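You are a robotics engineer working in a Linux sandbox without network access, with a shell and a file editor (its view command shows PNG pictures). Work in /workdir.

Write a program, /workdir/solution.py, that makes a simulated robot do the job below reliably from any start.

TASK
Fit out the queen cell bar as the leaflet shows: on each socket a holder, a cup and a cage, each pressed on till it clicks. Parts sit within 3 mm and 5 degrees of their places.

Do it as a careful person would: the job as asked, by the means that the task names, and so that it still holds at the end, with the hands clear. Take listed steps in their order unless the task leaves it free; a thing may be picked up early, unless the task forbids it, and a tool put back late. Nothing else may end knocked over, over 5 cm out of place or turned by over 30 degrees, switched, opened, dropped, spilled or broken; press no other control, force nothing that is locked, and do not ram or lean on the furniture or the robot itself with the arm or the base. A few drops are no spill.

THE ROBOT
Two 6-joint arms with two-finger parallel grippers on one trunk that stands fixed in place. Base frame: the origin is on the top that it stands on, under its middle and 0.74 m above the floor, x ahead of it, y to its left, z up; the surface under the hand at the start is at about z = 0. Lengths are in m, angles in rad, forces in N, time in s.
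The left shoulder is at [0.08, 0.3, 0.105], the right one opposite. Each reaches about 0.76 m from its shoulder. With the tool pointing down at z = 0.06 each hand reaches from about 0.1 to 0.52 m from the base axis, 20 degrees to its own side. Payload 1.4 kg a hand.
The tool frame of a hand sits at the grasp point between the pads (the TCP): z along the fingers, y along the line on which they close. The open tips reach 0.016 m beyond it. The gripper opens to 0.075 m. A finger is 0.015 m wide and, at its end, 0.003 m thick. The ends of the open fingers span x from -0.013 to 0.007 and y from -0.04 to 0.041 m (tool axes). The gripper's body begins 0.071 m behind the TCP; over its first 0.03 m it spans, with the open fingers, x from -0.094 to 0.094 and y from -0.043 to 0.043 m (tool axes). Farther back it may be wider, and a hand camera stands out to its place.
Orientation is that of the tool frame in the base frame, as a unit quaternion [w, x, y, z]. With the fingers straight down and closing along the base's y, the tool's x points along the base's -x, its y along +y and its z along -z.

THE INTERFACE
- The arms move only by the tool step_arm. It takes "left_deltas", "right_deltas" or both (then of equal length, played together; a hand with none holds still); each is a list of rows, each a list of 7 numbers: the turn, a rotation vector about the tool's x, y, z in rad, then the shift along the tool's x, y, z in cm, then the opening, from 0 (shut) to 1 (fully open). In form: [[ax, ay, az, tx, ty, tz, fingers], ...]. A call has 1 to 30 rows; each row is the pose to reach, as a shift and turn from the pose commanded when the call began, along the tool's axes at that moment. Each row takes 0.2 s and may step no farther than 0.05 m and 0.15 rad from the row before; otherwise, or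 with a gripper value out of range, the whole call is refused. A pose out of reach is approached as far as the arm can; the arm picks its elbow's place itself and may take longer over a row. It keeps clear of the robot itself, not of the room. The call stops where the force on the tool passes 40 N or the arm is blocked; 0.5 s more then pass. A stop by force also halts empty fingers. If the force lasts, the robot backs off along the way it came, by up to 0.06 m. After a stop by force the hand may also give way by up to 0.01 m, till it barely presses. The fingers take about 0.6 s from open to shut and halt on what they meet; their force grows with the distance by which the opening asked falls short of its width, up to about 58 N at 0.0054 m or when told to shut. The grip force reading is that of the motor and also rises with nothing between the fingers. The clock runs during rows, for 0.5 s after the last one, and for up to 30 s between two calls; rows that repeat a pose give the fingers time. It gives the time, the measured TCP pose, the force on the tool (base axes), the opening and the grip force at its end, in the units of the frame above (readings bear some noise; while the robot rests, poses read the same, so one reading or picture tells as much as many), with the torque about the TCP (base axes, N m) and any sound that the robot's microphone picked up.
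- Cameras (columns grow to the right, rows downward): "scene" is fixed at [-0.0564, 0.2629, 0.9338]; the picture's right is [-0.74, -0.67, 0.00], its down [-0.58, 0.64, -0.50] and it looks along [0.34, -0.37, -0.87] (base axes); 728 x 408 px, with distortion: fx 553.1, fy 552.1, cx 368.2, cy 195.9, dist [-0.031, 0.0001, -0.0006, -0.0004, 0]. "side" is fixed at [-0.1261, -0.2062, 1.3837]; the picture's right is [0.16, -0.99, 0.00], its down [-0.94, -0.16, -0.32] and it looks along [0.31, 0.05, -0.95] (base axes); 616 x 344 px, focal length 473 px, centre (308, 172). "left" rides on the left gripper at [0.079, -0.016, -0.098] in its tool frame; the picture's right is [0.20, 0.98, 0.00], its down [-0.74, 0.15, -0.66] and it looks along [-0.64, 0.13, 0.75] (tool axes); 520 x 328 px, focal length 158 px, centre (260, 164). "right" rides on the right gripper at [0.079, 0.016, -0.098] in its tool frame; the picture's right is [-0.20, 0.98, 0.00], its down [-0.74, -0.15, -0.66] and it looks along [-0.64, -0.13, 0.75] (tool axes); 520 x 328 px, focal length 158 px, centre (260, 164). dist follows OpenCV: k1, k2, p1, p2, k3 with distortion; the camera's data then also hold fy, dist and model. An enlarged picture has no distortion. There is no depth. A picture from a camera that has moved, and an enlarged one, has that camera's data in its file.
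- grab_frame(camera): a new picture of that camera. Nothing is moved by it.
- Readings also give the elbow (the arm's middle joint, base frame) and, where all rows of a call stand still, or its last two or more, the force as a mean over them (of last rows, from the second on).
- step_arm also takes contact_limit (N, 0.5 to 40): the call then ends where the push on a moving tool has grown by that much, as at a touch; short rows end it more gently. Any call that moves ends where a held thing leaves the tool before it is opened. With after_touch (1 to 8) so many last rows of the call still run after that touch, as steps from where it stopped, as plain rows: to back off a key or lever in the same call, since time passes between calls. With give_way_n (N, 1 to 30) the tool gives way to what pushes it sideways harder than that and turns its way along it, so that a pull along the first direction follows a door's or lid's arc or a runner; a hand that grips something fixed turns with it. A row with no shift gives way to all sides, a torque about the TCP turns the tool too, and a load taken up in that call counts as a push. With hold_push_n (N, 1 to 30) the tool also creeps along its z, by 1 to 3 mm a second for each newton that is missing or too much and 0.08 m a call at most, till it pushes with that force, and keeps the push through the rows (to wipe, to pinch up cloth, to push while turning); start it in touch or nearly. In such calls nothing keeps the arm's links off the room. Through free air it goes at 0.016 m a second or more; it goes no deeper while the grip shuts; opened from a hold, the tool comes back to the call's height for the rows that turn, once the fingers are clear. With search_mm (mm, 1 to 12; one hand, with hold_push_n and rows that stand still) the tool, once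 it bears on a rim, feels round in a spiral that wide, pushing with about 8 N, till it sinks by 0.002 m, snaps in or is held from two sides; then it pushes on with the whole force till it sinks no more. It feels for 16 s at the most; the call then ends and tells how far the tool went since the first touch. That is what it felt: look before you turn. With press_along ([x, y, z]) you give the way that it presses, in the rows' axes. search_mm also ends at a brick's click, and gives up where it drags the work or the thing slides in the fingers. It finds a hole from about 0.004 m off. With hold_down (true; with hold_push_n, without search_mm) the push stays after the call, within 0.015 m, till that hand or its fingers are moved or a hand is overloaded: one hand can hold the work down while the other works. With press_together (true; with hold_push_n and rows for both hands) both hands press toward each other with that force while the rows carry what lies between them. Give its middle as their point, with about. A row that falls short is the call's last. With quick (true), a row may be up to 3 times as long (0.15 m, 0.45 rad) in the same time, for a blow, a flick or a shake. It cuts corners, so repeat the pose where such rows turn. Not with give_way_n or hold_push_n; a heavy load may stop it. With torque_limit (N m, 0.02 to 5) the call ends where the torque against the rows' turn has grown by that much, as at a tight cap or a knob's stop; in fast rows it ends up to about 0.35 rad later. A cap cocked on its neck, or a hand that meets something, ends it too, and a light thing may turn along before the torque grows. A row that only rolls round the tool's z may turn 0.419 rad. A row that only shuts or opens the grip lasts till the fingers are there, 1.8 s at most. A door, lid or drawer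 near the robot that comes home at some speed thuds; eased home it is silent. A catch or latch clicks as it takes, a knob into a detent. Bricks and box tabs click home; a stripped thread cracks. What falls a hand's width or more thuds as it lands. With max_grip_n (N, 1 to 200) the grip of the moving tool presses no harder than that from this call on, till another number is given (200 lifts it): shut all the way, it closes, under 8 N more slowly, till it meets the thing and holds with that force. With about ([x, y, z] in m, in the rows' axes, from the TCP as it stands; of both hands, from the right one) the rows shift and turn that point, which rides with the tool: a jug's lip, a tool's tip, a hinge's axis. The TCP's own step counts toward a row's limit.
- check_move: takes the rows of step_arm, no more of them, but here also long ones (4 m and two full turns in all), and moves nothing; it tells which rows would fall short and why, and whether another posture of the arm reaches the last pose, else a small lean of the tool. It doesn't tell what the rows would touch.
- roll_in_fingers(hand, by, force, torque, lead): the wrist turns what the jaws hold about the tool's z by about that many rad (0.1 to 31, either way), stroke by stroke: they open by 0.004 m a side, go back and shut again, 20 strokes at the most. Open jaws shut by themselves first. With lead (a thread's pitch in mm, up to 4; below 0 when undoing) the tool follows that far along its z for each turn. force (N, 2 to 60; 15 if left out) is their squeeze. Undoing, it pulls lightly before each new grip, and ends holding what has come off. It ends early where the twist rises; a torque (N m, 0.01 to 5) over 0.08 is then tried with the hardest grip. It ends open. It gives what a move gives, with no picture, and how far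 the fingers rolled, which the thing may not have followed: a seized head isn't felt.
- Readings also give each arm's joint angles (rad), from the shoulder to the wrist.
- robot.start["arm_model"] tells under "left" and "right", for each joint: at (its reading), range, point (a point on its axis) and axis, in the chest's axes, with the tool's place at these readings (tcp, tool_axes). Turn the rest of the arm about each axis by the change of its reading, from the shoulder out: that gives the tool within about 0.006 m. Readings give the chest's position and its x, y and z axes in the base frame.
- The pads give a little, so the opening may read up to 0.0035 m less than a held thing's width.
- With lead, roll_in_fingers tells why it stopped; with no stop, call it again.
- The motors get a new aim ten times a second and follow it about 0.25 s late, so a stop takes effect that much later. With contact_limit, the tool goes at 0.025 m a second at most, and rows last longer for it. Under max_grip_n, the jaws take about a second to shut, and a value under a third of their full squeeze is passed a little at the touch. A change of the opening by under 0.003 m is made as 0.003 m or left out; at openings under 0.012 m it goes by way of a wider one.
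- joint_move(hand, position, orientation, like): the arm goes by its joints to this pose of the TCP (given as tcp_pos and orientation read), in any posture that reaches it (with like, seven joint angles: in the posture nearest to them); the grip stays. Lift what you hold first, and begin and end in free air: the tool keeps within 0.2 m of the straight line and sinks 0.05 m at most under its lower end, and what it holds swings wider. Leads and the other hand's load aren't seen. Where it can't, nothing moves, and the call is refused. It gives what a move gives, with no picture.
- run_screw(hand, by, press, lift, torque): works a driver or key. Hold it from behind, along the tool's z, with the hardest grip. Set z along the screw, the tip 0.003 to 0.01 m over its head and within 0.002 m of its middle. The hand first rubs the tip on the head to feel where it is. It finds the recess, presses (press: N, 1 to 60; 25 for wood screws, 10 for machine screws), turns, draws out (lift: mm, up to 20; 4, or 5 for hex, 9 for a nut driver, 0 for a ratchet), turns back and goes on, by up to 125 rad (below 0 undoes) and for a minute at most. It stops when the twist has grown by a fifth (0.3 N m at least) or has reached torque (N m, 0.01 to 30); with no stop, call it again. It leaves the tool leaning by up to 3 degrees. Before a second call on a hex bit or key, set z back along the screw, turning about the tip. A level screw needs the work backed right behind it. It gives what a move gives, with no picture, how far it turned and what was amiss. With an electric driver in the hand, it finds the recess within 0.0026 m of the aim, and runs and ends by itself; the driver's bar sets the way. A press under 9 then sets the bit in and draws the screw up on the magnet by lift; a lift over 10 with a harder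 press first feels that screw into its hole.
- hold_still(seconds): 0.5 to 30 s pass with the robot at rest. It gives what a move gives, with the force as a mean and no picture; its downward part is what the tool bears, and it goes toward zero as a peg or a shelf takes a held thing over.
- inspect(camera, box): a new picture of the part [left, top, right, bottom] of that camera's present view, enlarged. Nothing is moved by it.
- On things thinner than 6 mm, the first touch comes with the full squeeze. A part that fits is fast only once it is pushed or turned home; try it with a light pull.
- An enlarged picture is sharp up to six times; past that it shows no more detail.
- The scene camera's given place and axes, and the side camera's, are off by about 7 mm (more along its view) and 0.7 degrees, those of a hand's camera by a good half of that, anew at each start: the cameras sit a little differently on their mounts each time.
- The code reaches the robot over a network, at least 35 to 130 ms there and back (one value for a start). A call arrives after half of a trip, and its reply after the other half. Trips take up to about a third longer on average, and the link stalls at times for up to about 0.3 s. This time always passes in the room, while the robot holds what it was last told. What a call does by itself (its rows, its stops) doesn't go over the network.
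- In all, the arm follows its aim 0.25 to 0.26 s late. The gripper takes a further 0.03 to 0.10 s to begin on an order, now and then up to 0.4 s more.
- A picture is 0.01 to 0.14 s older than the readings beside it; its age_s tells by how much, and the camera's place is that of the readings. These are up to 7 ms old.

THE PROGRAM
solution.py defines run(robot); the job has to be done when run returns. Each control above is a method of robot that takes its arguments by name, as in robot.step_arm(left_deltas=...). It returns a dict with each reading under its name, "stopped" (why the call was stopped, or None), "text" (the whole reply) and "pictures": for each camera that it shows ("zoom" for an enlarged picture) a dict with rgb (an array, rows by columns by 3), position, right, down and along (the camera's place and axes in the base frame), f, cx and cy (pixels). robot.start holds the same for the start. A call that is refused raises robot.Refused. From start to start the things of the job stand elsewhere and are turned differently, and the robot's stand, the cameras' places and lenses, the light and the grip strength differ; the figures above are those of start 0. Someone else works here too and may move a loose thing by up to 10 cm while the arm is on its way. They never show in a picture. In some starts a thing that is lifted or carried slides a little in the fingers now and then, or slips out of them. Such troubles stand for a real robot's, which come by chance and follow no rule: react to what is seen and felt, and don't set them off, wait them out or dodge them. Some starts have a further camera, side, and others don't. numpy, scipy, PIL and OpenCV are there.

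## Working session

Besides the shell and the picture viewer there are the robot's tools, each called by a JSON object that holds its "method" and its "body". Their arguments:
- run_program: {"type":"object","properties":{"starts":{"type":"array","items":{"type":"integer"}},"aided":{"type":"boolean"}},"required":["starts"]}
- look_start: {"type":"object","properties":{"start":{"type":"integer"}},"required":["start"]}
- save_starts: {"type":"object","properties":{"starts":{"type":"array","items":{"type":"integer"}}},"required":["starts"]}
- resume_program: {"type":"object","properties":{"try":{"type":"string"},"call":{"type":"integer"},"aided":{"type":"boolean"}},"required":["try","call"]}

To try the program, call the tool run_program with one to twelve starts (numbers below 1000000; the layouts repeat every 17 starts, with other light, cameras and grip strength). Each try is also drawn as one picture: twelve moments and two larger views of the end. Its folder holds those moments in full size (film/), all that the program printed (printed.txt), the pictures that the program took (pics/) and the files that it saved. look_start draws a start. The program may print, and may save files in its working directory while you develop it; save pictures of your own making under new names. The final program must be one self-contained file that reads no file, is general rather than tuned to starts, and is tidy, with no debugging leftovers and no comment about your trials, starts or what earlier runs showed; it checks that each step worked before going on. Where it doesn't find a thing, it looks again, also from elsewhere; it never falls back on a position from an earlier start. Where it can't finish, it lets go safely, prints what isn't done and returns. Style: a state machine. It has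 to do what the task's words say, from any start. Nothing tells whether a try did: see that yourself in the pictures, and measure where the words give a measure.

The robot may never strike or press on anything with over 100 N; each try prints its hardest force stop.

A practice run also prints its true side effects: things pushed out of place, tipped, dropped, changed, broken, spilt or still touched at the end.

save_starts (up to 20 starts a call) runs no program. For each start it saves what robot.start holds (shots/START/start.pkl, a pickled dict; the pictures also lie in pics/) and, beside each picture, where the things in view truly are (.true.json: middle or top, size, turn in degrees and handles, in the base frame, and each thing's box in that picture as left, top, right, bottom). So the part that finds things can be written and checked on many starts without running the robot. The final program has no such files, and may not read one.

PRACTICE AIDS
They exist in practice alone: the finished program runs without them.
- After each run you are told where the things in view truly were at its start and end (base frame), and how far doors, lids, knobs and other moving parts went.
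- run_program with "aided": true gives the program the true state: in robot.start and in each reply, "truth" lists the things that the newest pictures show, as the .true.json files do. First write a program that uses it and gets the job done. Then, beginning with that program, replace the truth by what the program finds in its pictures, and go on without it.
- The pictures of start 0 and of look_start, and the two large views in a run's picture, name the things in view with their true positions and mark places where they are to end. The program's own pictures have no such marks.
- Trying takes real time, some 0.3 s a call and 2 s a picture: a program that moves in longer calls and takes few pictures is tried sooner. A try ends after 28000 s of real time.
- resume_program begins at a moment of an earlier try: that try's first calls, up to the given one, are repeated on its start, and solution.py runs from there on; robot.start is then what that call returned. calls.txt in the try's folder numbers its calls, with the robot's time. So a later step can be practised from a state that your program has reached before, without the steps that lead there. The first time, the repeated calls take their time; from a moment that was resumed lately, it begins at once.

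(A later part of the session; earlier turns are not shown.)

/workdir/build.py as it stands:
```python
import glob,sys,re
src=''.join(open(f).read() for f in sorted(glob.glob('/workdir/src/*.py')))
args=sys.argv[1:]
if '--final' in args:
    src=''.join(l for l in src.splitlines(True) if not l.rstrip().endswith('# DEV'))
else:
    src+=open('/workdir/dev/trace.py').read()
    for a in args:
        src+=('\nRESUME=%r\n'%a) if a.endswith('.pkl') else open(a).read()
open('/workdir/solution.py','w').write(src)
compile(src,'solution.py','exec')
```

```bash
cd /workdir && python3 build.py && wc -l solution.py && cat dev/trace.py && cat dev/brief.sh && ls runs | tail -3
```

```text
2355 solution.py


# ======== dev only
import os, pickle, time, resource, traceback
np.set_printoptions(precision=2, suppress=True, linewidth=220)
DEV = dict(calls=0, truth=None, n=0, offset=np.zeros(3), t0=time.time(), time=0)
def trace(*a): print(*[('%.4f' % x if isinstance(x, float) else x) for x in a], file=open('log.txt', 'a'))
def dev_call(arm, control, reply, heard):
    DEV['calls'] += 1; DEV['time'] = reply.get('time_s', DEV['time'])
    if reply.get('truth'): DEV['truth'] = reply['truth']; DEV['truth_call'] = DEV['calls']
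    if heard or reply.get('stopped'): trace('  *', control, heard, reply.get('stopped'), reply.get(arm.side + '_force') if reply.get('stopped') else '')
def dev_truth(kind, near):
    T = [t for t in DEV['truth'] or [] if t['name'].endswith(kind.name)]
    if not T: return None
    t = min(T, key=lambda t: np.linalg.norm(np.array(t['centre']) - DEV['offset'] - near))
    return np.array(t['centre']), t['tilt']
def dev_tr(kind, near):
    t = dev_truth(kind, near)
    return '' if t is None else 'TRUE-est %s tilt %d' % ((t[0] - DEV['offset'] - near) * 1e3, t[1])
def dev_state(job, state):
    if DEV['calls'] > CAP and state.__name__ == 'choose': job.visits['choose'] = 1000
    trace('[%s] call %d t %.0f cpu %.0f mem %.0f filled %s' % (state.__name__, DEV['calls'], DEV['time'], time.process_time(), resource.getrusage(0).ru_maxrss / 1e3, job.room.filled))
    if state.__name__ in ('choose',):
        os.makedirs('ck', exist_ok=True)
        pickle.dump((state.__name__, dev_pack(job), DEV), open('ck/%d.pkl' % DEV['calls'], 'wb'))
def dev_part(p): return p and (p.kind.name, p.centre, p.axis, p.evidence, p.tries)
def dev_unpart(p):
    q = Part({k.name: k for k in KINDS}[p[0]], *p[1:4]); q.tries = p[4].copy(); return q
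def dev_pack(job):
    arms = [{k: (v.__dict__ if k == 'chain' else v) for k, v in a.__dict__.items() if k not in ('robot', 'lens')} for a in job.arms]
    return dict(arms=arms, arm=job.arms.index(job.arm), bar=job.bar and (job.bar.centre, job.bar.axes), free=None if job.free is None else np.packbits(job.free >= 0.5),
                loose=[dev_part(p) for p in job.room.loose], filled=job.room.filled, held=dev_part(job.held), retake=job.retake,
                shunned=[(job.arms.index(a), q, b) for a, q, b in job.shunned], searched=job.searched, visits=job.visits)
def dev_unpack(job, d):
    KN = {k.name: k for k in KINDS}
    for a, x in zip(job.arms, d['arms']):
        x = dict(x); a.chain.__dict__.update(x.pop('chain')); a.__dict__.update(x)
    job.arm = job.arms[d['arm']]
    class B: centre, axes = d['bar']
    job.bar = B; job.free = np.unpackbits(d['free']).reshape(Plan.SHAPE).astype(np.float32)
    job.room.loose = [dev_unpart(p) for p in d['loose']]; job.room.filled = d['filled'].copy()
    job.held = d['held'] and dev_unpart(d['held']); job.retake = d.get('retake')
    job.shunned = [(job.arms[i], q, b) for i, q, b in d['shunned']]; job.searched = d['searched']; job.visits = d['visits']
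    job.room.chart(job.free, job.bar)
def dev_view(v): return dict(pixels=cv2.imencode('.png', v.pixels)[1], white=v.white, f=v.f, centre=v.centre, q=v.q, lag=v.lag, gap=v.gap, side='right' if v.chain.given_mount[0][1] > 0 else 'left')
def dev_save(name, job, views):
    pickle.dump((dev_pack(job), [dev_view(v) for v in views]), open('%s%d.pkl' % (name, DEV['calls']), 'wb'))
def dev_survey(job):
    r = job.arm.robot.inspect(camera='scene', box=[0, 0, 728, 408]); DEV['calls'] += 1
    DEV['truth'] = r.get('truth')
    if DEV['truth'] and not DEV['offset'].any():
        for _ in range(2): DEV['offset'] = DEV['offset'] + np.median([dev_truth(p.kind, p.centre)[0] - DEV['offset'] - p.centre for p in job.room.loose], 0) * [1, 1, 0]
    c = job.bar.centre + DEV['offset']
    DEV['bar'] = np.array([np.rint((c[0] - .135) / .05) * .05 + .135, np.rint((c[1] + .23) / .05) * .05 - .23, .024])
    trace('bar', job.bar.centre * 1e3, 'offset', DEV['offset'] * 1e3, 'true', DEV['bar'] * 1e3, Counter(p.kind.name for p in job.room.loose))
    for p in job.room.loose: trace('   ', p.kind.name, p.centre * 1e3, p.axis, 'ev %.2f' % p.evidence, dev_tr(p.kind, p.centre))
def dev_desc(st):
    x = st.R[:, 0]; y = st.R[:, 1]; b = np.cross(UP, y)
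    return '%s p%s b%.0f t%.0f l%.0f g%.0f c%.1f s%s' % (st.arm.side[0], np.rint(st.p * 1e3), np.degrees(np.arctan2(b[1], b[0])) % 360, -np.degrees(np.arcsin(x[2])), np.degrees(np.arcsin(y[2])), st.gap * 1e3, st.cost, st.socket)
def dev_plan(job, part): trace('  PLAN', part.kind.name, part.centre * 1e3, part.axis, dev_desc(job.stance))
def dev_pic(job, tag, view, shape, centre, axes, blockers=(), extra=None):
    DEV['n'] += 1; os.makedirs('dbg', exist_ok=True)
    name = shape and (shape.name if not isinstance(shape, Bar) else int(np.argmin(np.abs(Bar.SOCKETS - shape.origin))))
    d = dev_view(view); d.pop('pixels'); d['call'] = DEV['shot'].get(id(view), DEV['calls'])
    pickle.dump(dict(tag=tag, view=d, shape=name, centre=centre, axes=axes, blockers=[dev_part(b) for b in blockers], extra=extra, truth=DEV['truth'], offset=DEV['offset']), open('dbg/%04d.pkl' % DEV['n'], 'wb'))
    cv2.imwrite('dbg/%04d.png' % DEV['n'], view.pixels[:, :, ::-1])
    return '#%d' % DEV['n']
DEV['shot'] = {}
def dev_fit(job, tag, view, fit, blockers=()):
    n = dev_pic(job, tag, view, fit.shape, fit.centre, fit.axes, blockers)
    if tag == 'site': return trace('  site', n, 'sup %.2f n %d' % (fit.support, fit.count), fit.centre * 1e3, np.degrees(rotvec(fit.axes @ job.room.bar_axes.T)))
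    c, a = view.tool.T @ (fit.centre - view.tcp), view.tool.T @ fit.axis
    trace('  ' + tag, n, 'sup %.2f n %d' % (fit.support, fit.count), fit.centre * 1e3, 'tool', c * 1e3, 'gamma %.1f side %.1f' % (np.degrees(np.arctan2(a[0], -a[2])), np.degrees(a[1])), 'gap %.1f' % (view.gap * 1e3), dev_tr(fit.shape, fit.centre))
def dev_pose(job):
    p = job.held.in_room(*job.arm.pose()); return p.centre, frame_of(p.axis)
def dev_held(job, view):
    c, a = dev_pose(job); n = dev_pic(job, 'held', view, job.held.kind, c, a)
    trace('  held', n, 'like %.2f second %.2f slide %.1f' % tuple(DEV_H), 'swing %.2f %.2f %.1f' % tuple(DEV_S) if job.held.kind is CAGE else '', 'RETAKE' if job.retake else '', 'gap %.1f' % (view.gap * 1e3), dev_tr(job.held.kind, c))
def dev_seen(job, view, part, seen):
    p = seen or part
    n = dev_pic(job, 'seen' if seen else 'UNSEEN', view, p.kind, p.centre, frame_of(p.axis), extra=dev_part(part))
    face = DEV_H
    trace('  seen' if seen else '  UNSEEN', n, p.centre * 1e3, 'moved', (p.centre - part.centre) * 1e3, 'turned %.0f' % np.degrees(angle_between(p.axis, part.axis)), 'ev %.2f was %.2f' % (p.evidence, part.evidence), 'face', np.array(face), dev_tr(p.kind, p.centre))
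def dev_miss(job, tag, miss, kind=None):
    kind = kind or job.held.kind
    seat = DEV['bar'] + job.room.bar_axes[:, 0].round() * Bar.SOCKETS[job.stance.socket] + UP * (kind.seat - Bar.TOP)
    t = dev_truth(kind, seat - DEV['offset'])
    est = ''
    if job.held:
        h = job.held.in_room(*job.arm.pose()); est = 'centre %s tilt %.1f' % ((h.centre - job.seat(kind) - UP * kind.length / 2) * 1e3, np.degrees(angle_between(h.axis, job.site[1][:, 2])))
    trace('  >' + tag, kind.name, 'miss', miss * 1e3, est, 'cam', job.arm.pose()[1][:2, 0], '' if t is None else 'TRUE %s tilt %d' % ((t[0] - seat) * 1e3, t[1]))
def dev_look(job, tag):
    if not LOOK and tag not in ('on rim', 'no click'): return
    site = job.site; m = job.off_seat()
    job.measure_site(0.002)
    dev_miss(job, tag + ' by readings %s' % (m * 1e3), job.off_seat())
    job.site = site
LOOK = False
CAP = 5000
RESUME = None
def run(robot):
    if RESUME:
        robot.start = pickle.load(open(os.path.dirname(RESUME) + '/../start.pkl', 'rb'))
    else:
        pickle.dump(robot.start, open('start.pkl', 'wb'))
    job = Job(robot)
    try:
        if RESUME:
            name, d, dev = pickle.load(open(RESUME, 'rb')); DEV.update(dev); dev_unpack(job, d)
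            job.survey = getattr(job, name)
        job.work()
    except Exception:
        trace(traceback.format_exc()); raise
    trace('END', job.room.filled, dict(job.visits), 'calls', DEV['calls'], 'real %.0f' % (time.time() - DEV['t0']))
    print('END', job.room.filled, dict(job.visits))
#!/bin/bash
# brief.sh log from to : compact view
sed -n "${2:-1},${3:-99999}p" $1 | grep -v '^  site\|^\[approach\|^\[choose\|^\[grasp\|^\[carry\|^    ' | sed 's/ cpu .*//; s/  */ /g; s/\[ /[/g; s/ \]/]/g' | cut -c1-${4:-170}
024_start7
024_start8
025_start3
```

{"method": "run_program", "body": {"starts": [3,7,0,9,10,12], "aided": true}}

```text
start 3: the program ran to its end; ended at 2448 s after 3205 calls; force stops 0; side effects: none; picture: runs/026_start3/film.png
truly, at the start (base frame, m): cup holder middle [0.245, -0.131, 0.008], turned -51.0 degrees; queen cell cup middle [0.267, 0.168, 0.006], turned -71.0 degrees; cell cage middle [0.32, -0.283, 0.012], turned 78.0 degrees; cup holder middle [0.098, 0.095, 0.008], turned 142.0 degrees; queen cell cup middle [0.324, 0.047, 0.006], turned -163.0 degrees; cell cage middle [0.239, -0.062, 0.012], turned -91.0 degrees; cup holder middle [0.345, 0.005, 0.008], turned 62.0 degrees; queen cell cup middle [0.283, 0.001, 0.006], turned 133.0 degrees; cell cage middle [0.195, -0.383, 0.011], turned -32.0 degrees; cup holder middle [0.221, 0.136, 0.008], turned 175.0 degrees; queen cell cup middle [0.334, -0.364, 0.006], turned -117.0 degrees; cell cage middle [0.119, -0.488, 0.012], turned 138.0 degrees; cup holder middle [0.271, -0.177, 0.008], turned -172.0 degrees; queen cell cup middle [0.323, 0.169, 0.006], turned -37.0 degrees; cell cage middle [0.12, -0.586, 0.012], turned 168.0 degrees; enamel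 mug middle [0.56, 0.27, 0.04], turned -60.0 degrees
truly, at the end (base frame, m): cup holder middle [0.135, -0.174, 0.035], turned 11.0 degrees; cell cage middle [0.135, -0.118, 0.071], turned -119.0 degrees; cup holder middle [0.135, -0.23, 0.035], turned 156.0 degrees; cell cage middle [0.135, -0.174, 0.071], turned -138.0 degrees; cup holder middle [0.135, -0.342, 0.035], turned -149.0 degrees; cell cage middle [0.135, -0.23, 0.071], turned -90.0 degrees; cup holder middle [0.135, -0.286, 0.035], turned -35.0 degrees; cell cage middle [0.135, -0.286, 0.071], turned -60.0 degrees; cup holder middle [0.135, -0.118, 0.035], turned -98.0 degrees; queen cell cup middle [0.135, -0.118, 0.045], turned 63.0 degrees; cell cage middle [0.135, -0.342, 0.071], turned -95.0 degrees; cell bar middle [0.135, -0.23, 0.024], turned -90.0 degrees; leaflet middle [0.511, -0.122, 0.133], turned -82.0 degrees; enamel mug middle [0.56, 0.27, 0.04], turned -60.0 degrees
END [3 3 3 3 3] {'survey': 1, 'choose': 55, 'approach': 40, 'grasp': 36, 'carry': 39, 'align': 17, 'press': 17, 'release': 15, 'set_down': 20, 'withdraw': 2, 'finish': 1}

start 7: the program ran to its end; ended at 2383 s after 2680 calls; force stops 0; side effects: none; picture: runs/026_start7/film.png
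truly, at the start (base frame, m): cup holder middle [0.405, 0.297, 0.008], turned 111.0 degrees; queen cell cup middle [0.431, 0.208, 0.006], turned 27.0 degrees; cell cage middle [0.14, 0.043, 0.012], turned 57.0 degrees; cup holder middle [0.459, 0.375, 0.008], turned -51.0 degrees; queen cell cup middle [0.339, 0.537, 0.006], turned 94.0 degrees; cell cage middle [0.357, 0.17, 0.012], turned -173.0 degrees; cup holder middle [0.46, 0.458, 0.008], turned -165.0 degrees; queen cell cup middle [0.289, 0.167, 0.006], turned -176.0 degrees; cell cage middle [0.284, -0.001, 0.011], turned 166.0 degrees; cup holder middle [0.45, 0.54, 0.008], turned 21.0 degrees; queen cell cup middle [0.263, 0.552, 0.006], turned -127.0 degrees; cell cage middle [0.136, -0.147, 0.012], turned -125.0 degrees; cup holder middle [0.336, 0.259, 0.008], turned -122.0 degrees; queen cell cup middle [0.303, 0.104, 0.006], turned 57.0 degrees; cell cage middle [0.398, -0.222, 0.012], turned 108.0 degrees; cell bar middle [0.235, 0.17, 0.024], turned -90.0 degrees
truly, at the end (base frame, m): cup holder middle [0.235, 0.226, 0.035], turned -144.0 degrees; queen cell cup middle [0.235, 0.114, 0.045], turned -105.0 degrees; cell cage middle [0.235, 0.282, 0.071], turned -12.0 degrees; cup holder middle [0.235, 0.17, 0.035], turned 39.0 degrees; queen cell cup middle [0.235, 0.17, 0.045], turned -18.0 degrees; cell cage middle [0.235, 0.226, 0.071], turned 119.0 degrees; cup holder middle [0.235, 0.114, 0.035], turned -90.0 degrees; queen cell cup middle [0.235, 0.058, 0.045], turned -108.0 degrees; cell cage middle [0.235, 0.17, 0.071], turned 2.0 degrees; cup holder middle [0.235, 0.058, 0.035], turned 95.0 degrees; queen cell cup middle [0.235, 0.226, 0.045], turned -76.0 degrees; cell cage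 middle [0.235, 0.114, 0.071], turned 126.0 degrees; cup holder middle [0.235, 0.282, 0.035], turned -17.0 degrees; queen cell cup middle [0.235, 0.282, 0.045], turned -46.0 degrees; cell cage middle [0.235, 0.058, 0.071], turned 175.0 degrees; cell bar middle [0.235, 0.17, 0.024], turned -90.0 degrees
END [3 3 3 3 3] {'survey': 1, 'choose': 42, 'approach': 35, 'grasp': 33, 'carry': 38, 'align': 19, 'press': 19, 'release': 15, 'set_down': 18, 'withdraw': 4, 'finish': 1}

start 0: the program ran to its end; ended at 3075 s after 3390 calls; force stops 1, the hardest at 40 N; side effects: none; picture: runs/026_start0/film.png
truly, at the start (base frame, m): cup holder middle [0.316, -0.032, 0.008], turned -165.0 degrees; queen cell cup middle [0.212, 0.136, 0.006], turned 10.0 degrees; cell cage middle [0.324, 0.038, 0.012], turned 161.0 degrees; cup holder middle [0.432, -0.169, 0.008], turned 177.0 degrees; queen cell cup middle [0.26, 0.051, 0.006], turned -66.0 degrees; cell cage middle [0.207, -0.55, 0.012], turned -149.0 degrees; cup holder middle [0.367, 0.173, 0.008], turned -149.0 degrees; queen cell cup middle [0.462, -0.306, 0.006], turned -175.0 degrees; cell cage middle [0.319, -0.215, 0.012], turned 107.0 degrees; cup holder middle [0.465, 0.058, 0.008], turned -5.0 degrees; queen cell cup middle [0.397, 0.068, 0.006], turned 55.0 degrees; cell cage middle [0.429, -0.091, 0.012], turned 141.0 degrees; cup holder middle [0.548, 0.096, 0.008], turned 151.0 degrees; queen cell cup middle [0.406, -0.282, 0.006], turned -50.0 degrees; cell cage middle [0.429, -0.427, 0.012], turned -33.0 degrees; leaflet middle [0.612, -0.244, 0.133], turned -97.0 degrees
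truly, at the end (base frame, m): cup holder middle [0.235, -0.124, 0.035], turned -105.0 degrees; cell cage middle [0.235, -0.068, 0.071], turned -45.0 degrees; cup holder middle [0.235, -0.068, 0.035], turned -94.0 degrees; queen cell cup middle [0.235, -0.292, 0.045], turned 173.0 degrees; cell cage middle [0.235, -0.124, 0.071], turned -140.0 degrees; cup holder middle [0.235, -0.236, 0.035], turned 152.0 degrees; cell cage middle [0.235, -0.18, 0.071], turned -15.0 degrees; cup holder middle [0.235, -0.292, 0.035], turned 72.0 degrees; queen cell cup middle [0.235, -0.068, 0.045], turned 175.0 degrees; cell cage middle [0.235, -0.236, 0.071], turned -15.0 degrees; cup holder middle [0.235, -0.18, 0.035], turned 31.0 degrees; cell cage middle [0.235, -0.292, 0.071], turned -130.0 degrees; cell bar middle [0.235, -0.18, 0.024], turned -90.0 degrees; leaflet middle [0.612, -0.244, 0.133], turned -97.0 degrees; enamel mug middle [0.66, 0.32, 0.04], turned -60.0 degrees
END [3 3 3 3 3] {'survey': 1, 'choose': 63, 'approach': 41, 'grasp': 35, 'carry': 36, 'align': 19, 'press': 19, 'release': 15, 'set_down': 17, 'recover': 1, 'search': 3, 'withdraw': 4, 'finish': 1}

start 9: the program ran to its end; ended at 3203 s after 3576 calls; force stops 0; side effects: none; picture: runs/026_start9/film.png
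truly, at the start (base frame, m): cup holder middle [0.334, -0.079, 0.008], turned -80.0 degrees; queen cell cup middle [0.18, 0.191, 0.006], turned -173.0 degrees; cell cage middle [0.285, -0.242, 0.011], turned 166.0 degrees; cup holder middle [0.436, -0.033, 0.008], turned 59.0 degrees; queen cell cup middle [0.157, -0.028, 0.006], turned -114.0 degrees; cell cage middle [0.441, -0.189, 0.012], turned -14.0 degrees; cup holder middle [0.293, -0.131, 0.008], turned 67.0 degrees; queen cell cup middle [0.224, 0.12, 0.006], turned -59.0 degrees; cell cage middle [0.227, -0.379, 0.012], turned 150.0 degrees; cup holder middle [0.366, 0.11, 0.008], turned 123.0 degrees; queen cell cup middle [0.308, 0.27, 0.006], turned -93.0 degrees; cell cage middle [0.447, -0.405, 0.012], turned 141.0 degrees; cup holder middle [0.413, -0.283, 0.008], turned -152.0 degrees; queen cell cup middle [0.359, -0.132, 0.006], turned 107.0 degrees; cell cage middle [0.236, -0.526, 0.012], turned 148.0 degrees; cell bar middle [0.235, -0.13, 0.024], turned -90.0 degrees
truly, at the end (base frame, m): cup holder middle [0.235, -0.186, 0.035], turned 136.0 degrees; queen cell cup middle [0.235, -0.13, 0.045], turned -45.0 degrees; cell cage middle [0.235, -0.018, 0.071], turned -76.0 degrees; cup holder middle [0.235, -0.13, 0.035], turned -76.0 degrees; queen cell cup middle [0.235, -0.074, 0.045], turned -149.0 degrees; cell cage middle [0.235, -0.074, 0.071], turned -101.0 degrees; cup holder middle [0.235, -0.242, 0.035], turned 37.0 degrees; cell cage middle [0.235, -0.13, 0.071], turned 68.0 degrees; cup holder middle [0.235, -0.074, 0.035], turned 78.0 degrees; queen cell cup middle [0.235, -0.242, 0.045], turned -102.0 degrees; cell cage middle [0.235, -0.186, 0.071], turned -108.0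 degrees; cup holder middle [0.235, -0.018, 0.035], turned -47.0 degrees; queen cell cup middle [0.235, -0.186, 0.045], turned -49.0 degrees; cell cage middle [0.235, -0.242, 0.071], turned -14.0 degrees; cell bar middle [0.235, -0.13, 0.024], turned -90.0 degrees; leaflet middle [0.6, -0.128, 0.133], turned -93.0 degrees
END [3 3 3 3 3] {'survey': 1, 'choose': 50, 'approach': 38, 'grasp': 32, 'carry': 44, 'align': 28, 'press': 25, 'release': 15, 'search': 1, 'set_down': 16, 'withdraw': 13, 'finish': 1}

start 10: the program ran to its end; ended at 2670 s after 3276 calls; force stops 0; side effects: none; picture: runs/026_start10/film.png
truly, at the start (base frame, m): cup holder middle [0.347, 0.158, 0.008], turned -16.0 degrees; queen cell cup middle [0.261, 0.123, 0.006], turned -163.0 degrees; cell cage middle [0.303, -0.158, 0.012], turned 175.0 degrees; cup holder middle [0.263, -0.138, 0.008], turned 25.0 degrees; queen cell cup middle [0.169, 0.064, 0.006], turned 179.0 degrees; cell cage middle [0.212, -0.563, 0.012], turned -20.0 degrees; cup holder middle [0.255, 0.039, 0.008], turned -18.0 degrees; queen cell cup middle [0.385, -0.165, 0.006], turned 131.0 degrees; cell cage middle [0.313, -0.554, 0.012], turned -88.0 degrees; cup holder middle [0.143, 0.104, 0.008], turned -20.0 degrees; queen cell cup middle [0.251, -0.219, 0.006], turned -51.0 degrees; cell cage middle [0.245, -0.311, 0.012], turned -12.0 degrees; cup holder middle [0.383, 0.104, 0.008], turned -8.0 degrees; queen cell cup middle [0.11, 0.164, 0.006], turned -11.0 degrees; cell cage middle [0.338, -0.382, 0.012], turned -147.0 degrees; enamel mug middle [0.61, 0.32, 0.04], turned -60.0 degrees
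truly, at the end (base frame, m): cup holder middle [0.185, -0.292, 0.035], turned 170.0 degrees; cell cage middle [0.185, -0.068, 0.071], turned 13.0 degrees; cup holder middle [0.185, -0.068, 0.035], turned 25.0 degrees; cell cage middle [0.185, -0.124, 0.071], turned 13.0 degrees; cup holder middle [0.185, -0.124, 0.035], turned 26.0 degrees; queen cell cup middle [0.185, -0.292, 0.045], turned -89.0 degrees; cell cage middle [0.185, -0.18, 0.071], turned -160.0 degrees; cup holder middle [0.185, -0.18, 0.035], turned 163.0 degrees; cell cage middle [0.185, -0.236, 0.071], turned 76.0 degrees; cup holder middle [0.185, -0.236, 0.035], turned -173.0 degrees; cell cage middle [0.185, -0.292, 0.071], turned 76.0 degrees; cell bar middle [0.185, -0.18, 0.024], turned -90.0 degrees; leaflet middle [0.55, -0.109, 0.133], turned -92.0 degrees; enamel mug middle [0.61, 0.32, 0.04], turned -60.0 degrees
END [3 3 3 3 3] {'survey': 1, 'choose': 49, 'approach': 42, 'grasp': 35, 'carry': 40, 'align': 20, 'press': 17, 'release': 15, 'set_down': 19, 'withdraw': 5, 'finish': 1}

start 12: the program ran to its end; ended at 4398 s after 4944 calls; force stops 1, the hardest at 40 N; side effects: none; picture: runs/026_start12/film.png
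truly, at the start (base frame, m): cup holder middle [0.281, 0.155, 0.008], turned -157.0 degrees; queen cell cup middle [0.266, -0.191, 0.006], turned 154.0 degrees; cell cage middle [0.221, -0.511, 0.012], turned 3.0 degrees; cup holder middle [0.373, 0.199, 0.008], turned 129.0 degrees; queen cell cup middle [0.092, 0.003, 0.006], turned 136.0 degrees; cell cage middle [0.325, 0.056, 0.012], turned -46.0 degrees; cup holder middle [0.315, -0.17, 0.008], turned -167.0 degrees; queen cell cup middle [0.284, -0.007, 0.006], turned 15.0 degrees; cell cage middle [0.388, -0.458, 0.012], turned 97.0 degrees; cup holder middle [0.306, 0.22, 0.008], turned -148.0 degrees; cell cage middle [0.402, -0.257, 0.012], turned -9.0 degrees; cup holder middle [0.147, -0.43, 0.008], turned 50.0 degrees; queen cell cup middle [0.37, -0.18, 0.006], turned 91.0 degrees; cell cage middle [0.334, -0.197, 0.012], turned -101.0 degrees; leaflet middle [0.551, -0.238, 0.133], turned -90.0 degrees; enamel mug middle [0.61, 0.32, 0.04], turned -60.0 degrees
truly, at the end (base frame, m): cup holder middle [0.185, -0.124, 0.035], turned 4.0 degrees; queen cell cup middle [0.185, -0.236, 0.045], turned -150.0 degrees; cell cage middle [0.185, -0.068, 0.071], turned 137.0 degrees; cup holder middle [0.185, -0.292, 0.035], turned -44.0 degrees; cell cage middle [0.185, -0.124, 0.071], turned 25.0 degrees; cup holder middle [0.185, -0.236, 0.035], turned 73.0 degrees; cell cage middle [0.185, -0.18, 0.071], turned -43.0 degrees; cup holder middle [0.185, -0.068, 0.035], turned -11.0 degrees; cell cage middle [0.185, -0.236, 0.071], turned -176.0 degrees; cup holder middle [0.185, -0.18, 0.035], turned -11.0 degrees; cell cage middle [0.185, -0.292, 0.071], turned 8.0 degrees; cell bar middle [0.185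, -0.18, 0.024], turned -90.0 degrees; leaflet middle [0.551, -0.238, 0.133], turned -90.0 degrees; enamel mug middle [0.61, 0.32, 0.04], turned -60.0 degrees
END [3 3 3 3 3] {'survey': 1, 'choose': 79, 'approach': 75, 'grasp': 60, 'carry': 54, 'align': 25, 'set_down': 25, 'press': 23, 'release': 15, 'withdraw': 9, 'search': 3, 'recover': 2, 'finish': 1}
```

```bash
cd /workdir && for s in 3 7 0 9 10 12; do echo "== $s"; grep -n "REFUSED\|stopped\|no route\|barred\|recover\|LOST\|UNSEEN\|RETAKE\|NOT SEATED\|\[search\|grip False\|on rim\|regrip\|force" runs/026_start$s/log.txt | sed 's/ cpu .*//; s/  */ /g' | cut -c1-170; done
```

```text
== 3
121: barred
368: barred
491: barred
494: barred
497: barred
500: barred
529: barred
532: barred
585: barred
627: grip False 0.0346 want [-7.49 -0. 9.24] seen [-7.62 2.3 8.76]
656: barred
806:REFUSED joint_move it found no way there; nothing moved
807:REFUSED joint_move it found no way there; nothing moved
808:REFUSED joint_move it found no way there; nothing moved
809:REFUSED joint_move it found no way there; nothing moved
810:REFUSED joint_move it found no way there; nothing moved
817:REFUSED joint_move it found no way there; nothing moved
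818:REFUSED joint_move it found no way there; nothing moved
819:REFUSED joint_move it found no way there; nothing moved
832:REFUSED joint_move it found no way there; nothing moved
851: barred
854: barred
857: barred
860: barred
863: barred
866: barred
886:REFUSED joint_move it found no way there; nothing moved
887:REFUSED joint_move it found no way there; nothing moved
888:REFUSED joint_move it found no way there; nothing moved
889:REFUSED joint_move it found no way there; nothing moved
891:REFUSED joint_move it found no way there; nothing moved
== 7
185: barred
236: barred
263: barred
270: barred
782: barred
785: barred
788: barred
== 0
105: barred
108: barred
111: barred
114: barred
117: barred
120: barred
123: barred
126: barred
129: barred
132: barred
135: barred
138: barred
141: barred
144: barred
147: barred
150: barred
153: barred
339: grip False 0.0238 want [ 0.5 -0. 16.8] seen [ 1.7 3.59 18.34]
436: barred
458: * joint_move stopped (left hand): the force on the tool passed its limit at 40 N (the readings are from after the stop); the commanded pose is now the measured one [
459:[recover] call 1512 t 1396
463: UNSEEN #164 [ 305.65 -118.81 7.2 ] moved [0. 0. 0.] turned 0 ev 1.50 was 1.50 face [24.55 3.88] TRUE-est [ 79.34 -43.65 -0.2 ] tilt 0
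465:[search] call 1529 t 1414
505:[search] call 1721 t 1562
622: >on rim by readings [0.24 0.29 4.04] cage miss [-1.49 -0.19 5.07] centre [-1.49 -0.2 5.07] tilt 0.8 cam [-1. 0.] TRUE [-3. 0. 5.2] tilt 2
748: grip False 0.0350 want [-4.16 0. 15.97] seen [-4.58 2.49 16.58]
822: UNSEEN #309 [417.11 -88.81 9.23] moved [0. 0. 0.] turned 0 ev 0.06 was 0.06 face [ 0.62 0.4 -0. ] TRUE-est [-0.12 0.35 2.77] tilt 90
824:[search] call 2744 t 2491
981:END [3 3 3 3 3] {'survey': 1, 'choose': 63, 'approach': 41, 'grasp': 35, 'carry': 36, 'align': 19, 'press': 19, 'release': 15, 'set_down': 17, 'recover': 1, 'search':
== 9
52: UNSEEN #14 [325.34 -83.88 7.89] moved [0. 0. 0.] turned 0 ev 1.00 was 1.00 face [ 0.44 0.19 -0. ] TRUE-est [54.76 -6.33 0.11] tilt 0
54:[search] call 198 t 167
207:REFUSED joint_move it found no way there; nothing moved
208:REFUSED joint_move it found no way there; nothing moved
338: held #139 like 0.56 second 0.37 slide 2.2 RETAKE gap 10.9 TRUE-est [-0.47 -1.33 -0.68] tilt 2
582: held #252 like 0.21 second 0.21 slide 2.6 RETAKE gap 10.9 TRUE-est [ 1.46 -1.54 1.27] tilt 6
624: >on rim by readings [-1.87 0.21 3.28] cup miss [-0.37 -2.86 4.89] centre [-0.3 -2.87 4.89] tilt 1.4 cam [0.99 0.14] TRUE [-0. -3. 5.] tilt 0
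638: held #277 like 0.54 second 0.37 slide 1.6 RETAKE gap 10.9 TRUE-est [-0.46 -2.66 -0.61] tilt 4
645: barred
648: barred
651: barred
654: barred
657: barred
660: barred
663: barred
666: barred
669: barred
672: barred
961: grip False 0.0346 want [-7.34 -0. 11.14] seen [-9.3 1.97 11.7 ]
== 10
226: barred
229: barred
232: barred
235: barred
238: barred
278: held #111 like 0.66 second 0.34 slide 0.2 RETAKE gap 10.9 TRUE-est [-0.42 -0.32 -2.26] tilt 1
614: barred
621: barred
786: grip False 0.0343 want [-4.1 0. 17.56] seen [-2.72 4.88 15.42]
== 12
32: held #6 like 0.28 second 0.13 slide -0.0 RETAKE gap 22.2 TRUE-est [ 2.12 -2.88 -2.62] tilt 1
374: grip False 0.0000 want [ 0.35 -0. 15.69] seen [ 1.1 0.69 15.52]
378: UNSEEN #148 [251.53 -34.12 5.9 ] moved [0. 0. 0.] turned 0 ev 1.50 was 1.50 face [22.8 2.27] TRUE-est [-30.72 21.58 0.1 ] tilt 90
380:[search] call 1331 t 1183
531: grip False 0.0177 want [ 0.41 0. 15.75] seen [10.06 1.47 22.3 ]
539: grip False 0.0177 want [-0.51 0. 19.11] seen [ 5.37 5.57 22.59]
547: grip False 0.0177 want [-1.41 -2.23 17.62] seen [ 5.98 -1.86 25.77]
555: grip False 0.0237 want [-1.41 2.23 17.62] seen [ 8.5 6.58 22.93]
563: grip False 0.0177 want [ 0.41 0. 15.75] seen [ 9.71 4.25 22.58]
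573: grip False 0.0000 want [-0.4 2.23 18.91] seen [-2.86 0.94 20.75]
585: grip False 0.0270 want [-1.18 0. 12.89] seen [-11.01 -0.53 22.62]
593: grip False 0.0270 want [-1.16 -0. 12.65] seen [-5.34 0.24 21.76]
601: grip False 0.0270 want [-1.18 0. 12.89] seen [-8.35 1.86 22.34]
609: grip False 0.0270 want [-1.16 -0. 12.65] seen [-8.49 1.11 25.37]
616: * joint_move stopped (right hand): the force on the tool passed its limit at 40 N (the readings are from after the stop); the commanded pose is now the measured one 
617:[recover] call 2322 t 2087
625: grip False 0.0270 want [-0.43 0. 12.34] seen [-4.66 -0.49 24.17]
633: grip False 0.0258 want [-0.43 0. 12.34] seen [-4.28 -1.32 24.85]
637: UNSEEN #232 [218.16 -16.88 5.97] moved [0. 0. 0.] turned 0 ev 0.50 was 0.50 face [1.46 5.11] TRUE-est [-0.35 -0.66 0.03] tilt 90
639:[search] call 2406 t 2173
655: grip False 0.0261 want [-1.16 -0. 12.65] seen [-10.34 1.34 26.13]
663: grip False 0.0258 want [ 0.5 -0. 11.3] seen [ 0.5 2.06 25.09]
671: grip False 0.0261 want [-0.43 0. 12.34] seen [-3.48 1.07 25.14]
679: grip False 0.0261 want [-0.43 0. 12.34] seen [-5.74 -0.26 23.18]
703: grip False 0.0000 want [ 0.35 0. 15.69] seen [ 0.85 1.14 14.55]
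720: * joint_move stopped (left hand): the held thing left the tool; the commanded pose is now the measured one [4.8, -4.9, -0.2]
721:[recover] call 2816 t 2542
722: LOST 0.0000
724:[search] call 2823 t 2549
759: barred
762: barred
765: barred
1384:END [3 3 3 3 3] {'survey': 1, 'choose': 79, 'approach': 75, 'grasp': 60, 'carry': 54, 'align': 25, 'set_down': 25, 'press': 23, 'release': 15, 'withdraw': 9, 'search
```

```bash
cd /workdir && cat src/h_job.py
```

```text
# ---------------------------------------------------------------- the job

# Where a hand looks from: degrees inward, radius, height, tilt, lean and roll.
LOOKOUTS = np.array([(0, 0.22, 0.16, 0, 0, 0), (0, 0.31, 0.13, -0.05, -0.3, 0.4), (30, 0.32, 0.13, 0, 0.25, -0.5),
                     (55, 0.33, 0.14, 0, -0.2, 0.3), (65, 0.19, 0.13, -0.15, 0, -0.4), (30, 0.2, 0.12, 0.35, 0, 0.6),
                     (30, 0.22, 0.1, -0.1, 0.35, 0), (-35, 0.3, 0.15, 0, 0, -0.3), (-60, 0.19, 0.13, -0.2, 0, 0.3)])


class Job:
    """The state machine: each state is a method that returns the next one.

    survey -> choose -> approach -> grasp -> carry -> set_down -> choose ...
                                                   -> align -> press -> release -> choose ...
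    A part that is missing leads to search, a press without a click to withdraw or regrip,
    a move that is cut short to recover.
    """

    MOST_VISITS = {"survey": 3, "search": 12, "choose": 200, "grasp": 80, "carry": 200, "press": 70, "recover": 25}

    def __init__(self, robot):
        self.arms = [Arm(robot, side) for side in ("right", "left")]
        self.room, self.arm = Room(self.arms), self.arms[0]
        self.bar = self.free = None
        self.part = None           # the loose part that is to be taken
        self.seen = None           # that part, as the hand's camera last saw it
        self.held = None           # the part in the fingers, in the tool's frame
        self.gripped = None        # that part and a view of it, from when the fingers shut on it
        self.retake = False        # whether it is to be set down and taken anew
        self.stance = None         # the pose that the tool is heading for
        self.site = None           # the socket's place and the bar's axes, as the hand's camera last saw them
        self.shunned = []          # postures in which something has failed
        self.searched = False      # whether the table was searched since a part last went missing
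        self.surprises = 0         # how many approaches in a row found the part otherwise than expected
        self.regrips = 0           # how often the held part was gripped anew on its socket
        self.visits = Counter()

    def work(self):
        state = self.survey
        while state:
            name = state.__name__
            self.visits[name] += 1
            if self.visits[name] > self.MOST_VISITS.get(name, np.inf):
                state = self.finish
            dev_state(self, state)  # DEV
            try:
                state = state()
            except Interrupted:
                state = None if state == self.finish else self.recover
        for kind, needed in zip(KINDS, range(1, 4)):
            if (self.room.filled < needed).any():
                print(f"Not done: no {kind.name} on sockets {(np.flatnonzero(self.room.filled < needed) + 1).tolist()}.")

    # ------------------------------------------------------------ helpers

    def planner(self, part):
        return Planner(self.room, part.kind, self.shunned, part.tries)

    def shun(self, barred=False):
        self.shunned.append((self.stance.arm, self.stance.hover(), barred))

    def stance_is_clear(self):
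        """Ask the robot whether the stance keeps off its body; one that doesn't is barred."""
        clear = self.stance.is_clear(0.001)
        if not clear:
            trace("  barred")  # DEV
            self.shun(barred=True)
        return clear

    def travel(self, goal):
        """Take the arm that is out to a posture; False if there is no clear way."""
        route = self.room.route(self.arm, goal, hand_spheres(self.arm.chain, self.arm.gap, self.held))
        if route:
            self.arm.go(*route)
        return bool(route)

    def park(self):
        if not self.travel(self.arm.home):
            self.arm.rise(0.06)
            return self.travel(self.arm.home)
        return True

    def bring_out(self, arm):
        """Make this the arm that is out; the other one waits at home."""
        if arm is not self.arm and self.park():
            self.arm = arm
        return arm is self.arm

    def follow(self, reach, ground=None):
        """Measure the part that is to be taken anew; the table's height is known if it was touched."""
        seen, kind = self.seen, self.seen.kind
        view = self.arm.close_view(seen.ends, kind.radius + reach + 0.002)
        _, centre, axes = best_match(view, kind, [(seen.centre, frame_of(seen.axis))], [reach, reach, 0.002])
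        slope = 0.004 if is_standing(seen.axis) or kind is CUP else 0.03
        expected = seen.centre if ground is None else np.r_[seen.centre[:2], ground + kind.lowest(seen.axis)]
        fit = Fit([view], kind, centre, axes, belief([0.01, 0.01, 0.002 if ground is None else 0.0003],
                                                     [slope, slope, 0.1]), expected=expected)
        dev_fit(self, "follow", view, fit)  # DEV
        self.seen = seen.at(fit.centre, fit.axis)
        return fit.support > 0.45

    def shut_on(self, part):
        """Shut the fingers, gently at first, on a part that is between them; False if they don't meet it."""
        held = part.in_tool(*self.arm.pose()).between_pads()
        for squeeze in (6, part.kind.squeeze):
            self.arm.fingers(0.0, squeeze)
            if min(abs(self.arm.gap + 0.0008 - width) for width in (2 * part.kind.radius, part.kind.length)) > 0.002:
                return False
        self.held = held
        self.gripped, self.retake = (self.view_held(), self.held), False
        dev_pic(self, "gripped", self.gripped[0], part.kind, *dev_pose(self))  # DEV
        return True

    def still_held(self):
        """Whether the fingers are on the part; one that they have lost is looked for."""
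        if self.held and self.arm.gap < 1.4 * self.held.kind.radius:
            trace("  LOST", self.arm.gap)  # DEV
            self.held, self.searched = None, False
        return bool(self.held)

    def view_held(self):
        return self.arm.close_view(self.held.in_room(*self.arm.pose()).ends, self.held.kind.radius + 0.008)

    def watch_held(self):
        """See how the held part has shifted in the fingers; one that has shifted much is to be taken anew."""
        (before, first), view = self.gripped, self.view_held()
        held = slid_part(before, view, first)
        held = swung_cage(view, held) if held and held.kind is CAGE else held
        if held is None or np.linalg.norm(held.centre - first.centre) > (0.008 if first.kind is CAGE else 0.002):
            self.retake = True
        self.held = held or self.held
        dev_held(self, view)  # DEV
        return view

    def measure_site(self, reach, views=()):
        """See where the socket is; False if the bar doesn't show there."""
        (place, axes), shape = self.site, Bar(self.stance.socket)
        view = self.arm.close_view(place + np.outer([-0.075, 0.075], axes[:, 0]), 0.02)
        shift = place - self.room.sockets[self.stance.socket]
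        blockers = [part.at(part.centre + shift, UP) for part in self.room.fitted()]
        blockers += [self.held.in_room(view.tcp, view.tool)] if self.held else []
        _, centre, _ = best_match(view, shape, [(place, axes)], reach, blockers)
        fit = Fit([view, *views], shape, centre, axes, belief(0.006, 0.015), blockers)
        dev_fit(self, "site", view, fit, blockers)  # DEV
        if fit.support > 0.6:
            self.site = (fit.centre, fit.axes)
        return fit.support > 0.6

    def seat(self, kind):
        """Where the foot of a part is when it is home on the socket."""
        return self.site[0] + UP * (kind.seat - kind.length / 2 - Bar.TOP)

    def off_seat(self):
        """From the seat to the held part's foot."""
        return self.arm.locate(self.held.ends[0]) - self.seat(self.held.kind)

    def let_go(self, gap, rise):
        self.held = None
        self.arm.relax()
        self.arm.fingers(gap)
        self.arm.rise(rise)

    # ------------------------------------------------------------ states

    def survey(self):
        """Look the table over with both hands, calibrate them on what they see, and chart the room."""
        views, chains = [], [arm.chain for arm in self.arms]
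        for arm in self.arms:
            arm.go(arm.home)
            fingers = []
            for gap in (Arm.FULL_GAP, 0.025):
                arm.fingers(gap)
                fingers.append(arm.view_of(arm.picture(190, 110, 140)))
            arm.fingers(0.0)
            wide = []
            for lookout in LOOKOUTS[:None if arm.side == "right" else -2]:
                arm.go(arm.posture(*lookout + (self.visits["survey"] > 1) * RANDOM.normal(0, [5, 0, 0, 0.1, 0.1, 0.2])))
                wide.append(arm.wide_view())
            arm.go(arm.home)
            arm.white[:] = white_of([view.pixels for view in wide])
            support = find_mount(arm.chain, fingers)
            trace("mount", arm.side, support, arm.chain.mount_shift * 1e3)  # DEV
            views += wide
        dev_save("survey", self, views)  # DEV
        rough_calibration(chains, views)
        mosaic = Mosaic(views)
        bar = mosaic.bar()
        if bar is None:
            return self.survey
        self.room.loose = mosaic.parts(KINDS, bar)
        fine_calibration(chains, mosaic, bar, self.room.loose)
        mosaic = Mosaic(views)
        self.bar, self.free = mosaic.bar() or bar, mosaic.free
        self.room.chart(self.free, self.bar)
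        dev_survey(self)  # DEV
        return self.choose

    def search(self):
        """Look the table over again, from new places that are clear."""
        views = []
        for arm in sorted(self.arms, key=lambda arm: arm is not self.arm):
            if not self.bring_out(arm):
                continue
            arm.fingers(0.0)
            for lookout in LOOKOUTS:
                varied = lookout + RANDOM.normal(0, [9, 0.025, 0.015, 0.12, 0.12, 0.35], (30, 6))
                goals = np.array([arm.posture(*row) for row in varied])
                goals = goals[arm.chain.slack(goals) > 0.05]
                goals = goals[self.room.clearances(arm, goals, hand_spheres(arm.chain, 0.0)).min(0) > 0.03]
                if len(goals) and self.travel(goals[0]):
                    views.append(arm.wide_view())
        dev_save("search", self, views)  # DEV
        if views:
            mosaic = Mosaic(views)
            found = mosaic.parts(KINDS[self.room.filled.min():], self.bar, self.room.fitted())
            for part in self.room.loose:
                same = [new for new in found if new.kind is part.kind and np.linalg.norm(new.centre - part.centre) < 0.015]
                if same:
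                    same[0].tries = part.tries
                elif mosaic.free[Plan.cell(part.centre)] < 0.5:
                    found.append(part)
            self.room.loose, self.free = found, np.maximum(self.free, mosaic.free)
            self.room.chart(self.free, self.bar)
        self.searched = True
        dev_survey(self)  # DEV
        return self.choose

    def choose(self):
        """Pick the next part: first all holders, then all cups, then all cages."""
        stage, self.site = self.room.filled.min(), None
        if stage == len(KINDS):
            return self.finish
        known = Counter(part.kind for part in self.room.loose)
        if not self.searched and any(known[kind] < (self.room.filled <= k).sum() for k, kind in enumerate(KINDS)):
            return self.search
        parts = [part for part in self.room.loose if part.kind is KINDS[stage]]
        begun = [[part] for part in parts if part.tries.any()]
        for group in begun + [[part for part in parts if not part.tries.any()]]:
            choice = group and self.planner(group[0]).pick(group, self.arm)
            if choice:
                self.part, self.stance = choice
                dev_plan(self, self.part)  # DEV
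                return self.approach if self.stance_is_clear() else self.choose
        return self.search

    def approach(self):
        """Go over the part, and see that it lies as it did."""
        part, kind = self.part, self.part.kind
        if self.bring_out(self.stance.arm):
            self.arm.fingers(self.stance.gap)
        if self.arm is not self.stance.arm or not self.travel(self.stance.hover()):
            trace("  no route")  # DEV
            self.shun()
            return self.choose
        view = self.arm.close_view(part.ends, kind.radius + 0.02)
        seen = recognise([view], kind, part.centre, 0.016)
        dev_seen(self, view, part, seen)  # DEV
        if seen is None:
            self.room.loose.remove(part)
            self.searched = False
            self.shun()
            return self.choose
        evidence = seen.evidence + min(part.evidence, 0.5) * seen.axis @ part.axis
        part.evidence, axis = abs(evidence), seen.axis * (1 if evidence >= 0 else -1)
        if np.hypot(*(seen.centre - part.centre)[:2]) > 0.009 or angle_between(axis, part.axis) > 0.25:
            part.centre, part.axis = np.r_[seen.centre[:2], kind.lowest(axis)], axis
            self.surprises += 1
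            if self.surprises > 1:
                self.shun()
            return self.choose
        self.surprises = 0
        self.seen = part.at(seen.centre, UP * np.sign(axis[2]) if is_standing(axis) else axis)
        return self.grasp

    def grasp(self):
        """Go down on the part by sight, shut the fingers on it and lift it."""
        arm, part, kind, stance = self.arm, self.part, self.part.kind, self.stance
        grip = part.in_tool(stance.p, stance.R).centre
        standing = is_standing(part.axis)

        def move(height, sideways, upward):
            R = stance.R if standing else turn_onto(part.axis, self.seen.axis) @ stance.R
            arm.place(grip, self.seen.centre + UP * height, R, sideways, upward, rounds=4)

        move(0.022, 0.0015, 0.002)
        found, ground = self.follow(0.004), None
        if found and kind is CUP and not standing:
            spheres = hand_spheres(arm.chain, arm.gap)
            lowest = spheres[np.argmin(spheres[:, :3] @ stance.R[2] - spheres[:, 3])]
            move(0.005, 0.0015, 0.0015)
            if arm.touch(lowest[:3], 0.01):
                ground = arm.locate(lowest[:3])[2] - lowest[3]
                found = ground < self.seen.centre[2] - kind.radius + 0.003 and self.follow(0.003, ground)
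        elif found:
            move(0.0, 0.001, 0.001)
            found = self.follow(0.003)
        if found:
            move(0.0, 0.001, 0.001)
            arm.relax()
            found = self.follow(0.002, ground)
        tips = min(arm.locate(np.array([x, 0.0, 0.0165]))[2] for x in (0.007, -0.005))
        found = found and (standing or tips < self.seen.centre[2] - 0.0025) and self.shut_on(self.seen)
        trace("  grip", found, arm.gap, "want", grip * 1e3, "seen", self.seen.in_tool(*arm.pose()).centre * 1e3)  # DEV
        if not found:
            self.let_go(stance.gap, stance.rise)
            self.shun()
            return self.choose
        self.regrips = 0
        self.room.loose.remove(part)
        arm.rise(stance.rise)
        return self.carry if self.still_held() else self.choose

    def carry(self):
        """Take the held part over a socket, or over the spot where it is to be set down."""
        self.site = None
        stance = self.planner(self.held).put(self.arm, self.held, may_insert=not self.retake)
        if stance.cost == np.inf:
            return self.finish
        self.stance = stance
        dev_plan(self, self.held)  # DEV
        if not self.stance_is_clear():
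            return self.carry
        if not self.travel(stance.hover()):
            trace("  no route")  # DEV
            self.shun()
            return self.carry
        if not self.still_held():
            return self.choose
        return self.set_down if stance.socket is None else self.align

    def set_down(self):
        """Put the held part on the table, to take it anew."""
        arm, stance, kind = self.arm, self.stance, self.held.kind
        part = self.held.in_room(stance.p, stance.R)
        low = self.held.centre - stance.R[2] * kind.lowest(part.axis)
        spot = stance.p + stance.R @ low
        arm.place(low, spot + UP * 0.024, stance.R, 0.003, 0.003)
        arm.place(low, spot + UP * 0.007, stance.R, 0.003, 0.0015)
        arm.touch(low, 0.016)
        part = self.held.in_room(*arm.pose())
        part.axis = UP * np.sign(part.axis[2]) if is_standing(part.axis) else unit(part.axis * [1, 1, 0])
        part.centre[2] = kind.lowest(part.axis)
        part.moves += 1
        if part.moves > 3:
            self.shun()
        self.room.loose.append(part)
        self.let_go(stance.gap, stance.rise)
        return self.choose

    def align(self):
        """Bring the held part's foot just over its seat, by sight of both."""
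        arm, kind = self.arm, self.held.kind
        self.site, arm.clicks = (self.room.sockets[self.stance.socket], self.room.bar_axes), 0
        self.watch_held()
        if self.retake or not self.measure_site(0.012):
            self.shun()
            return self.carry
        low = kind.entry + 0.003
        for height in (low + 0.009, low, low, low, low, low):
            R = turn_onto(self.stance.R @ self.held.axis, UP) @ self.stance.R
            arm.place(self.held.ends[0], self.seat(kind) + UP * height, R, 0.0005 if height == low else 0.001,
                      0.0012, 0.015, rounds=5)
            if not self.still_held():
                return self.choose
            self.measure_site(0.003, [self.watch_held()])
            dev_miss(self, "align", self.off_seat())  # DEV
            if self.retake or height == low and np.hypot(*self.off_seat()[:2]) < 0.0006:
                break
        if self.retake or np.hypot(*self.off_seat()[:2]) > 0.0015:
            self.shun()
            return self.withdraw
        return self.press

    def press(self):
        """Press the held part down, harder and harder, till it clicks."""
        arm, held, kind, socket = self.arm, self.held, self.held.kind, self.stance.socket
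        foot, line, R = held.ends[0], self.seat(kind), arm.pose()[1]
        arm.touch(foot, self.off_seat()[2] + 0.001)
        dev_look(self, "touched")  # DEV
        for force in range(10, 26 if kind is CAGE and not held.tries[socket] else 31, 5):
            arm.push(foot, line, R, force)
            trace("  push", force, self.off_seat() * 1e3, arm.force, arm.clicks)  # DEV
            if force == 15 and not arm.clicks and self.off_seat()[2] > kind.entry - 0.002:
                dev_look(self, "on rim")  # DEV
                arm.feel_for_hole(12)
                line = arm.locate(foot)
                trace("  felt", self.off_seat() * 1e3, arm.force, arm.clicks)  # DEV
                if not arm.clicks and self.off_seat()[2] > kind.entry - 0.001:
                    break
            if arm.clicks:
                dev_look(self, "clicked")  # DEV
                return self.release
        dev_look(self, "no click")  # DEV
        if kind is CAGE and self.off_seat()[2] < 0.001:
            held.tries[socket] += 1       # it went all the way down, and this socket doesn't catch it
        else:
            self.retake = True
            self.shun()
        return self.withdraw

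    def withdraw(self):
        """Lift the held part off the socket that didn't take it, watching that the bar stays down."""
        arm, site, foot = self.arm, self.site, self.held.ends[0]
        arm.relax()
        here, R = arm.locate(foot), arm.pose()[1]
        for height in self.seat(self.held.kind)[2] + np.array([0.005, 0.009, 0.018]):
            if height > here[2]:
                arm.place(foot, np.r_[here[:2], height], R, 0.002, 0.001, 0.04, rounds=2)
                self.measure_site(0.006)
                lifted, self.site = self.site[0][2] - site[0][2], site
                trace("  lifted", lifted * 1e3, self.off_seat() * 1e3)  # DEV
                if lifted > 0.003:
                    arm.place(foot, here, R, 0.002, 0.001, 0.04)
                    return self.regrip
        arm.go(self.stance.hover())
        if not self.still_held():
            return self.choose
        self.watch_held()
        return self.carry

    def regrip(self):
        """Leave a part that is stuck half on where it is, and grip it anew, straight."""
        arm, kind, gap = self.arm, self.held.kind, self.stance.gap
        self.regrips += 1
        if self.regrips > 2:
            print(f"Not done: the {kind.name} on socket {self.stance.socket + 1} didn't click.")
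            return self.release
        part = self.held.at(self.seat(kind) + UP * (kind.length / 2 + 0.0015), UP)
        grip = self.room.part_on(self.stance.socket, kind).in_tool(self.stance.p, self.stance.R)
        arm.relax()
        arm.fingers(gap)
        arm.place(grip.centre, part.centre, self.stance.R, 0.0007, 0.001, 0.015, rounds=5)
        arm.relax()
        if self.shut_on(part):
            return self.press
        self.searched = False
        self.let_go(gap, headroom(self.held, self.stance.R))
        return self.choose

    def release(self):
        """Let go of the part that has clicked, and see that it sits on its socket."""
        kind, socket = self.held.kind, self.stance.socket
        self.room.filled[socket] += 1
        self.let_go(self.stance.gap, headroom(self.held, self.stance.R) - 0.007)
        self.measure_site(0.003)
        part = Part(kind, self.seat(kind) + UP * kind.length / 2, UP)
        view = self.arm.close_view(part.ends, kind.radius + 0.006)
        fit = Fit([view], kind, part.centre, frame_of(UP), belief(0.002, 0.03))
        dev_fit(self, "seated", view, fit)  # DEV
        dev_miss(self, "seated share %.2f" % colour_share(view, kind, part.centre, UP), fit.centre - part.centre, kind)  # DEV
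        if fit.support < 0.5 and colour_share(view, kind, part.centre, UP) < 0.2:
            trace("  NOT SEATED")  # DEV
            self.room.filled[socket] -= 1
            self.searched = False
        return self.choose

    def recover(self):
        """Take the push off after a move that was cut short, and get clear."""
        if self.bar is None:
            return self.survey
        self.arm.relax()
        was_held = self.held
        if self.stance and bool(was_held) == self.still_held():
            self.shun()
        if self.held and self.site:
            return self.release if self.arm.clicks else self.withdraw
        if not self.held and self.stance:
            self.arm.fingers(max(self.stance.gap, self.arm.gap))
        self.arm.rise(0.025)
        return self.carry if self.held else self.choose

    def finish(self):
        """Put down what is still held, and take the hands clear."""
        if self.still_held():
            self.stance = self.planner(self.held).put(self.arm, self.held, may_insert=False)
            if self.stance.cost < np.inf and self.travel(self.stance.hover()):
                self.set_down()
            else:
                self.arm.touch(self.held.centre, 0.15)
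                self.let_go(2 * self.held.kind.radius + 0.012, headroom(self.held, self.arm.pose()[1]))
        if self.bar is not None:
            self.park()
        return None


def run(robot):
    Job(robot).work()
```

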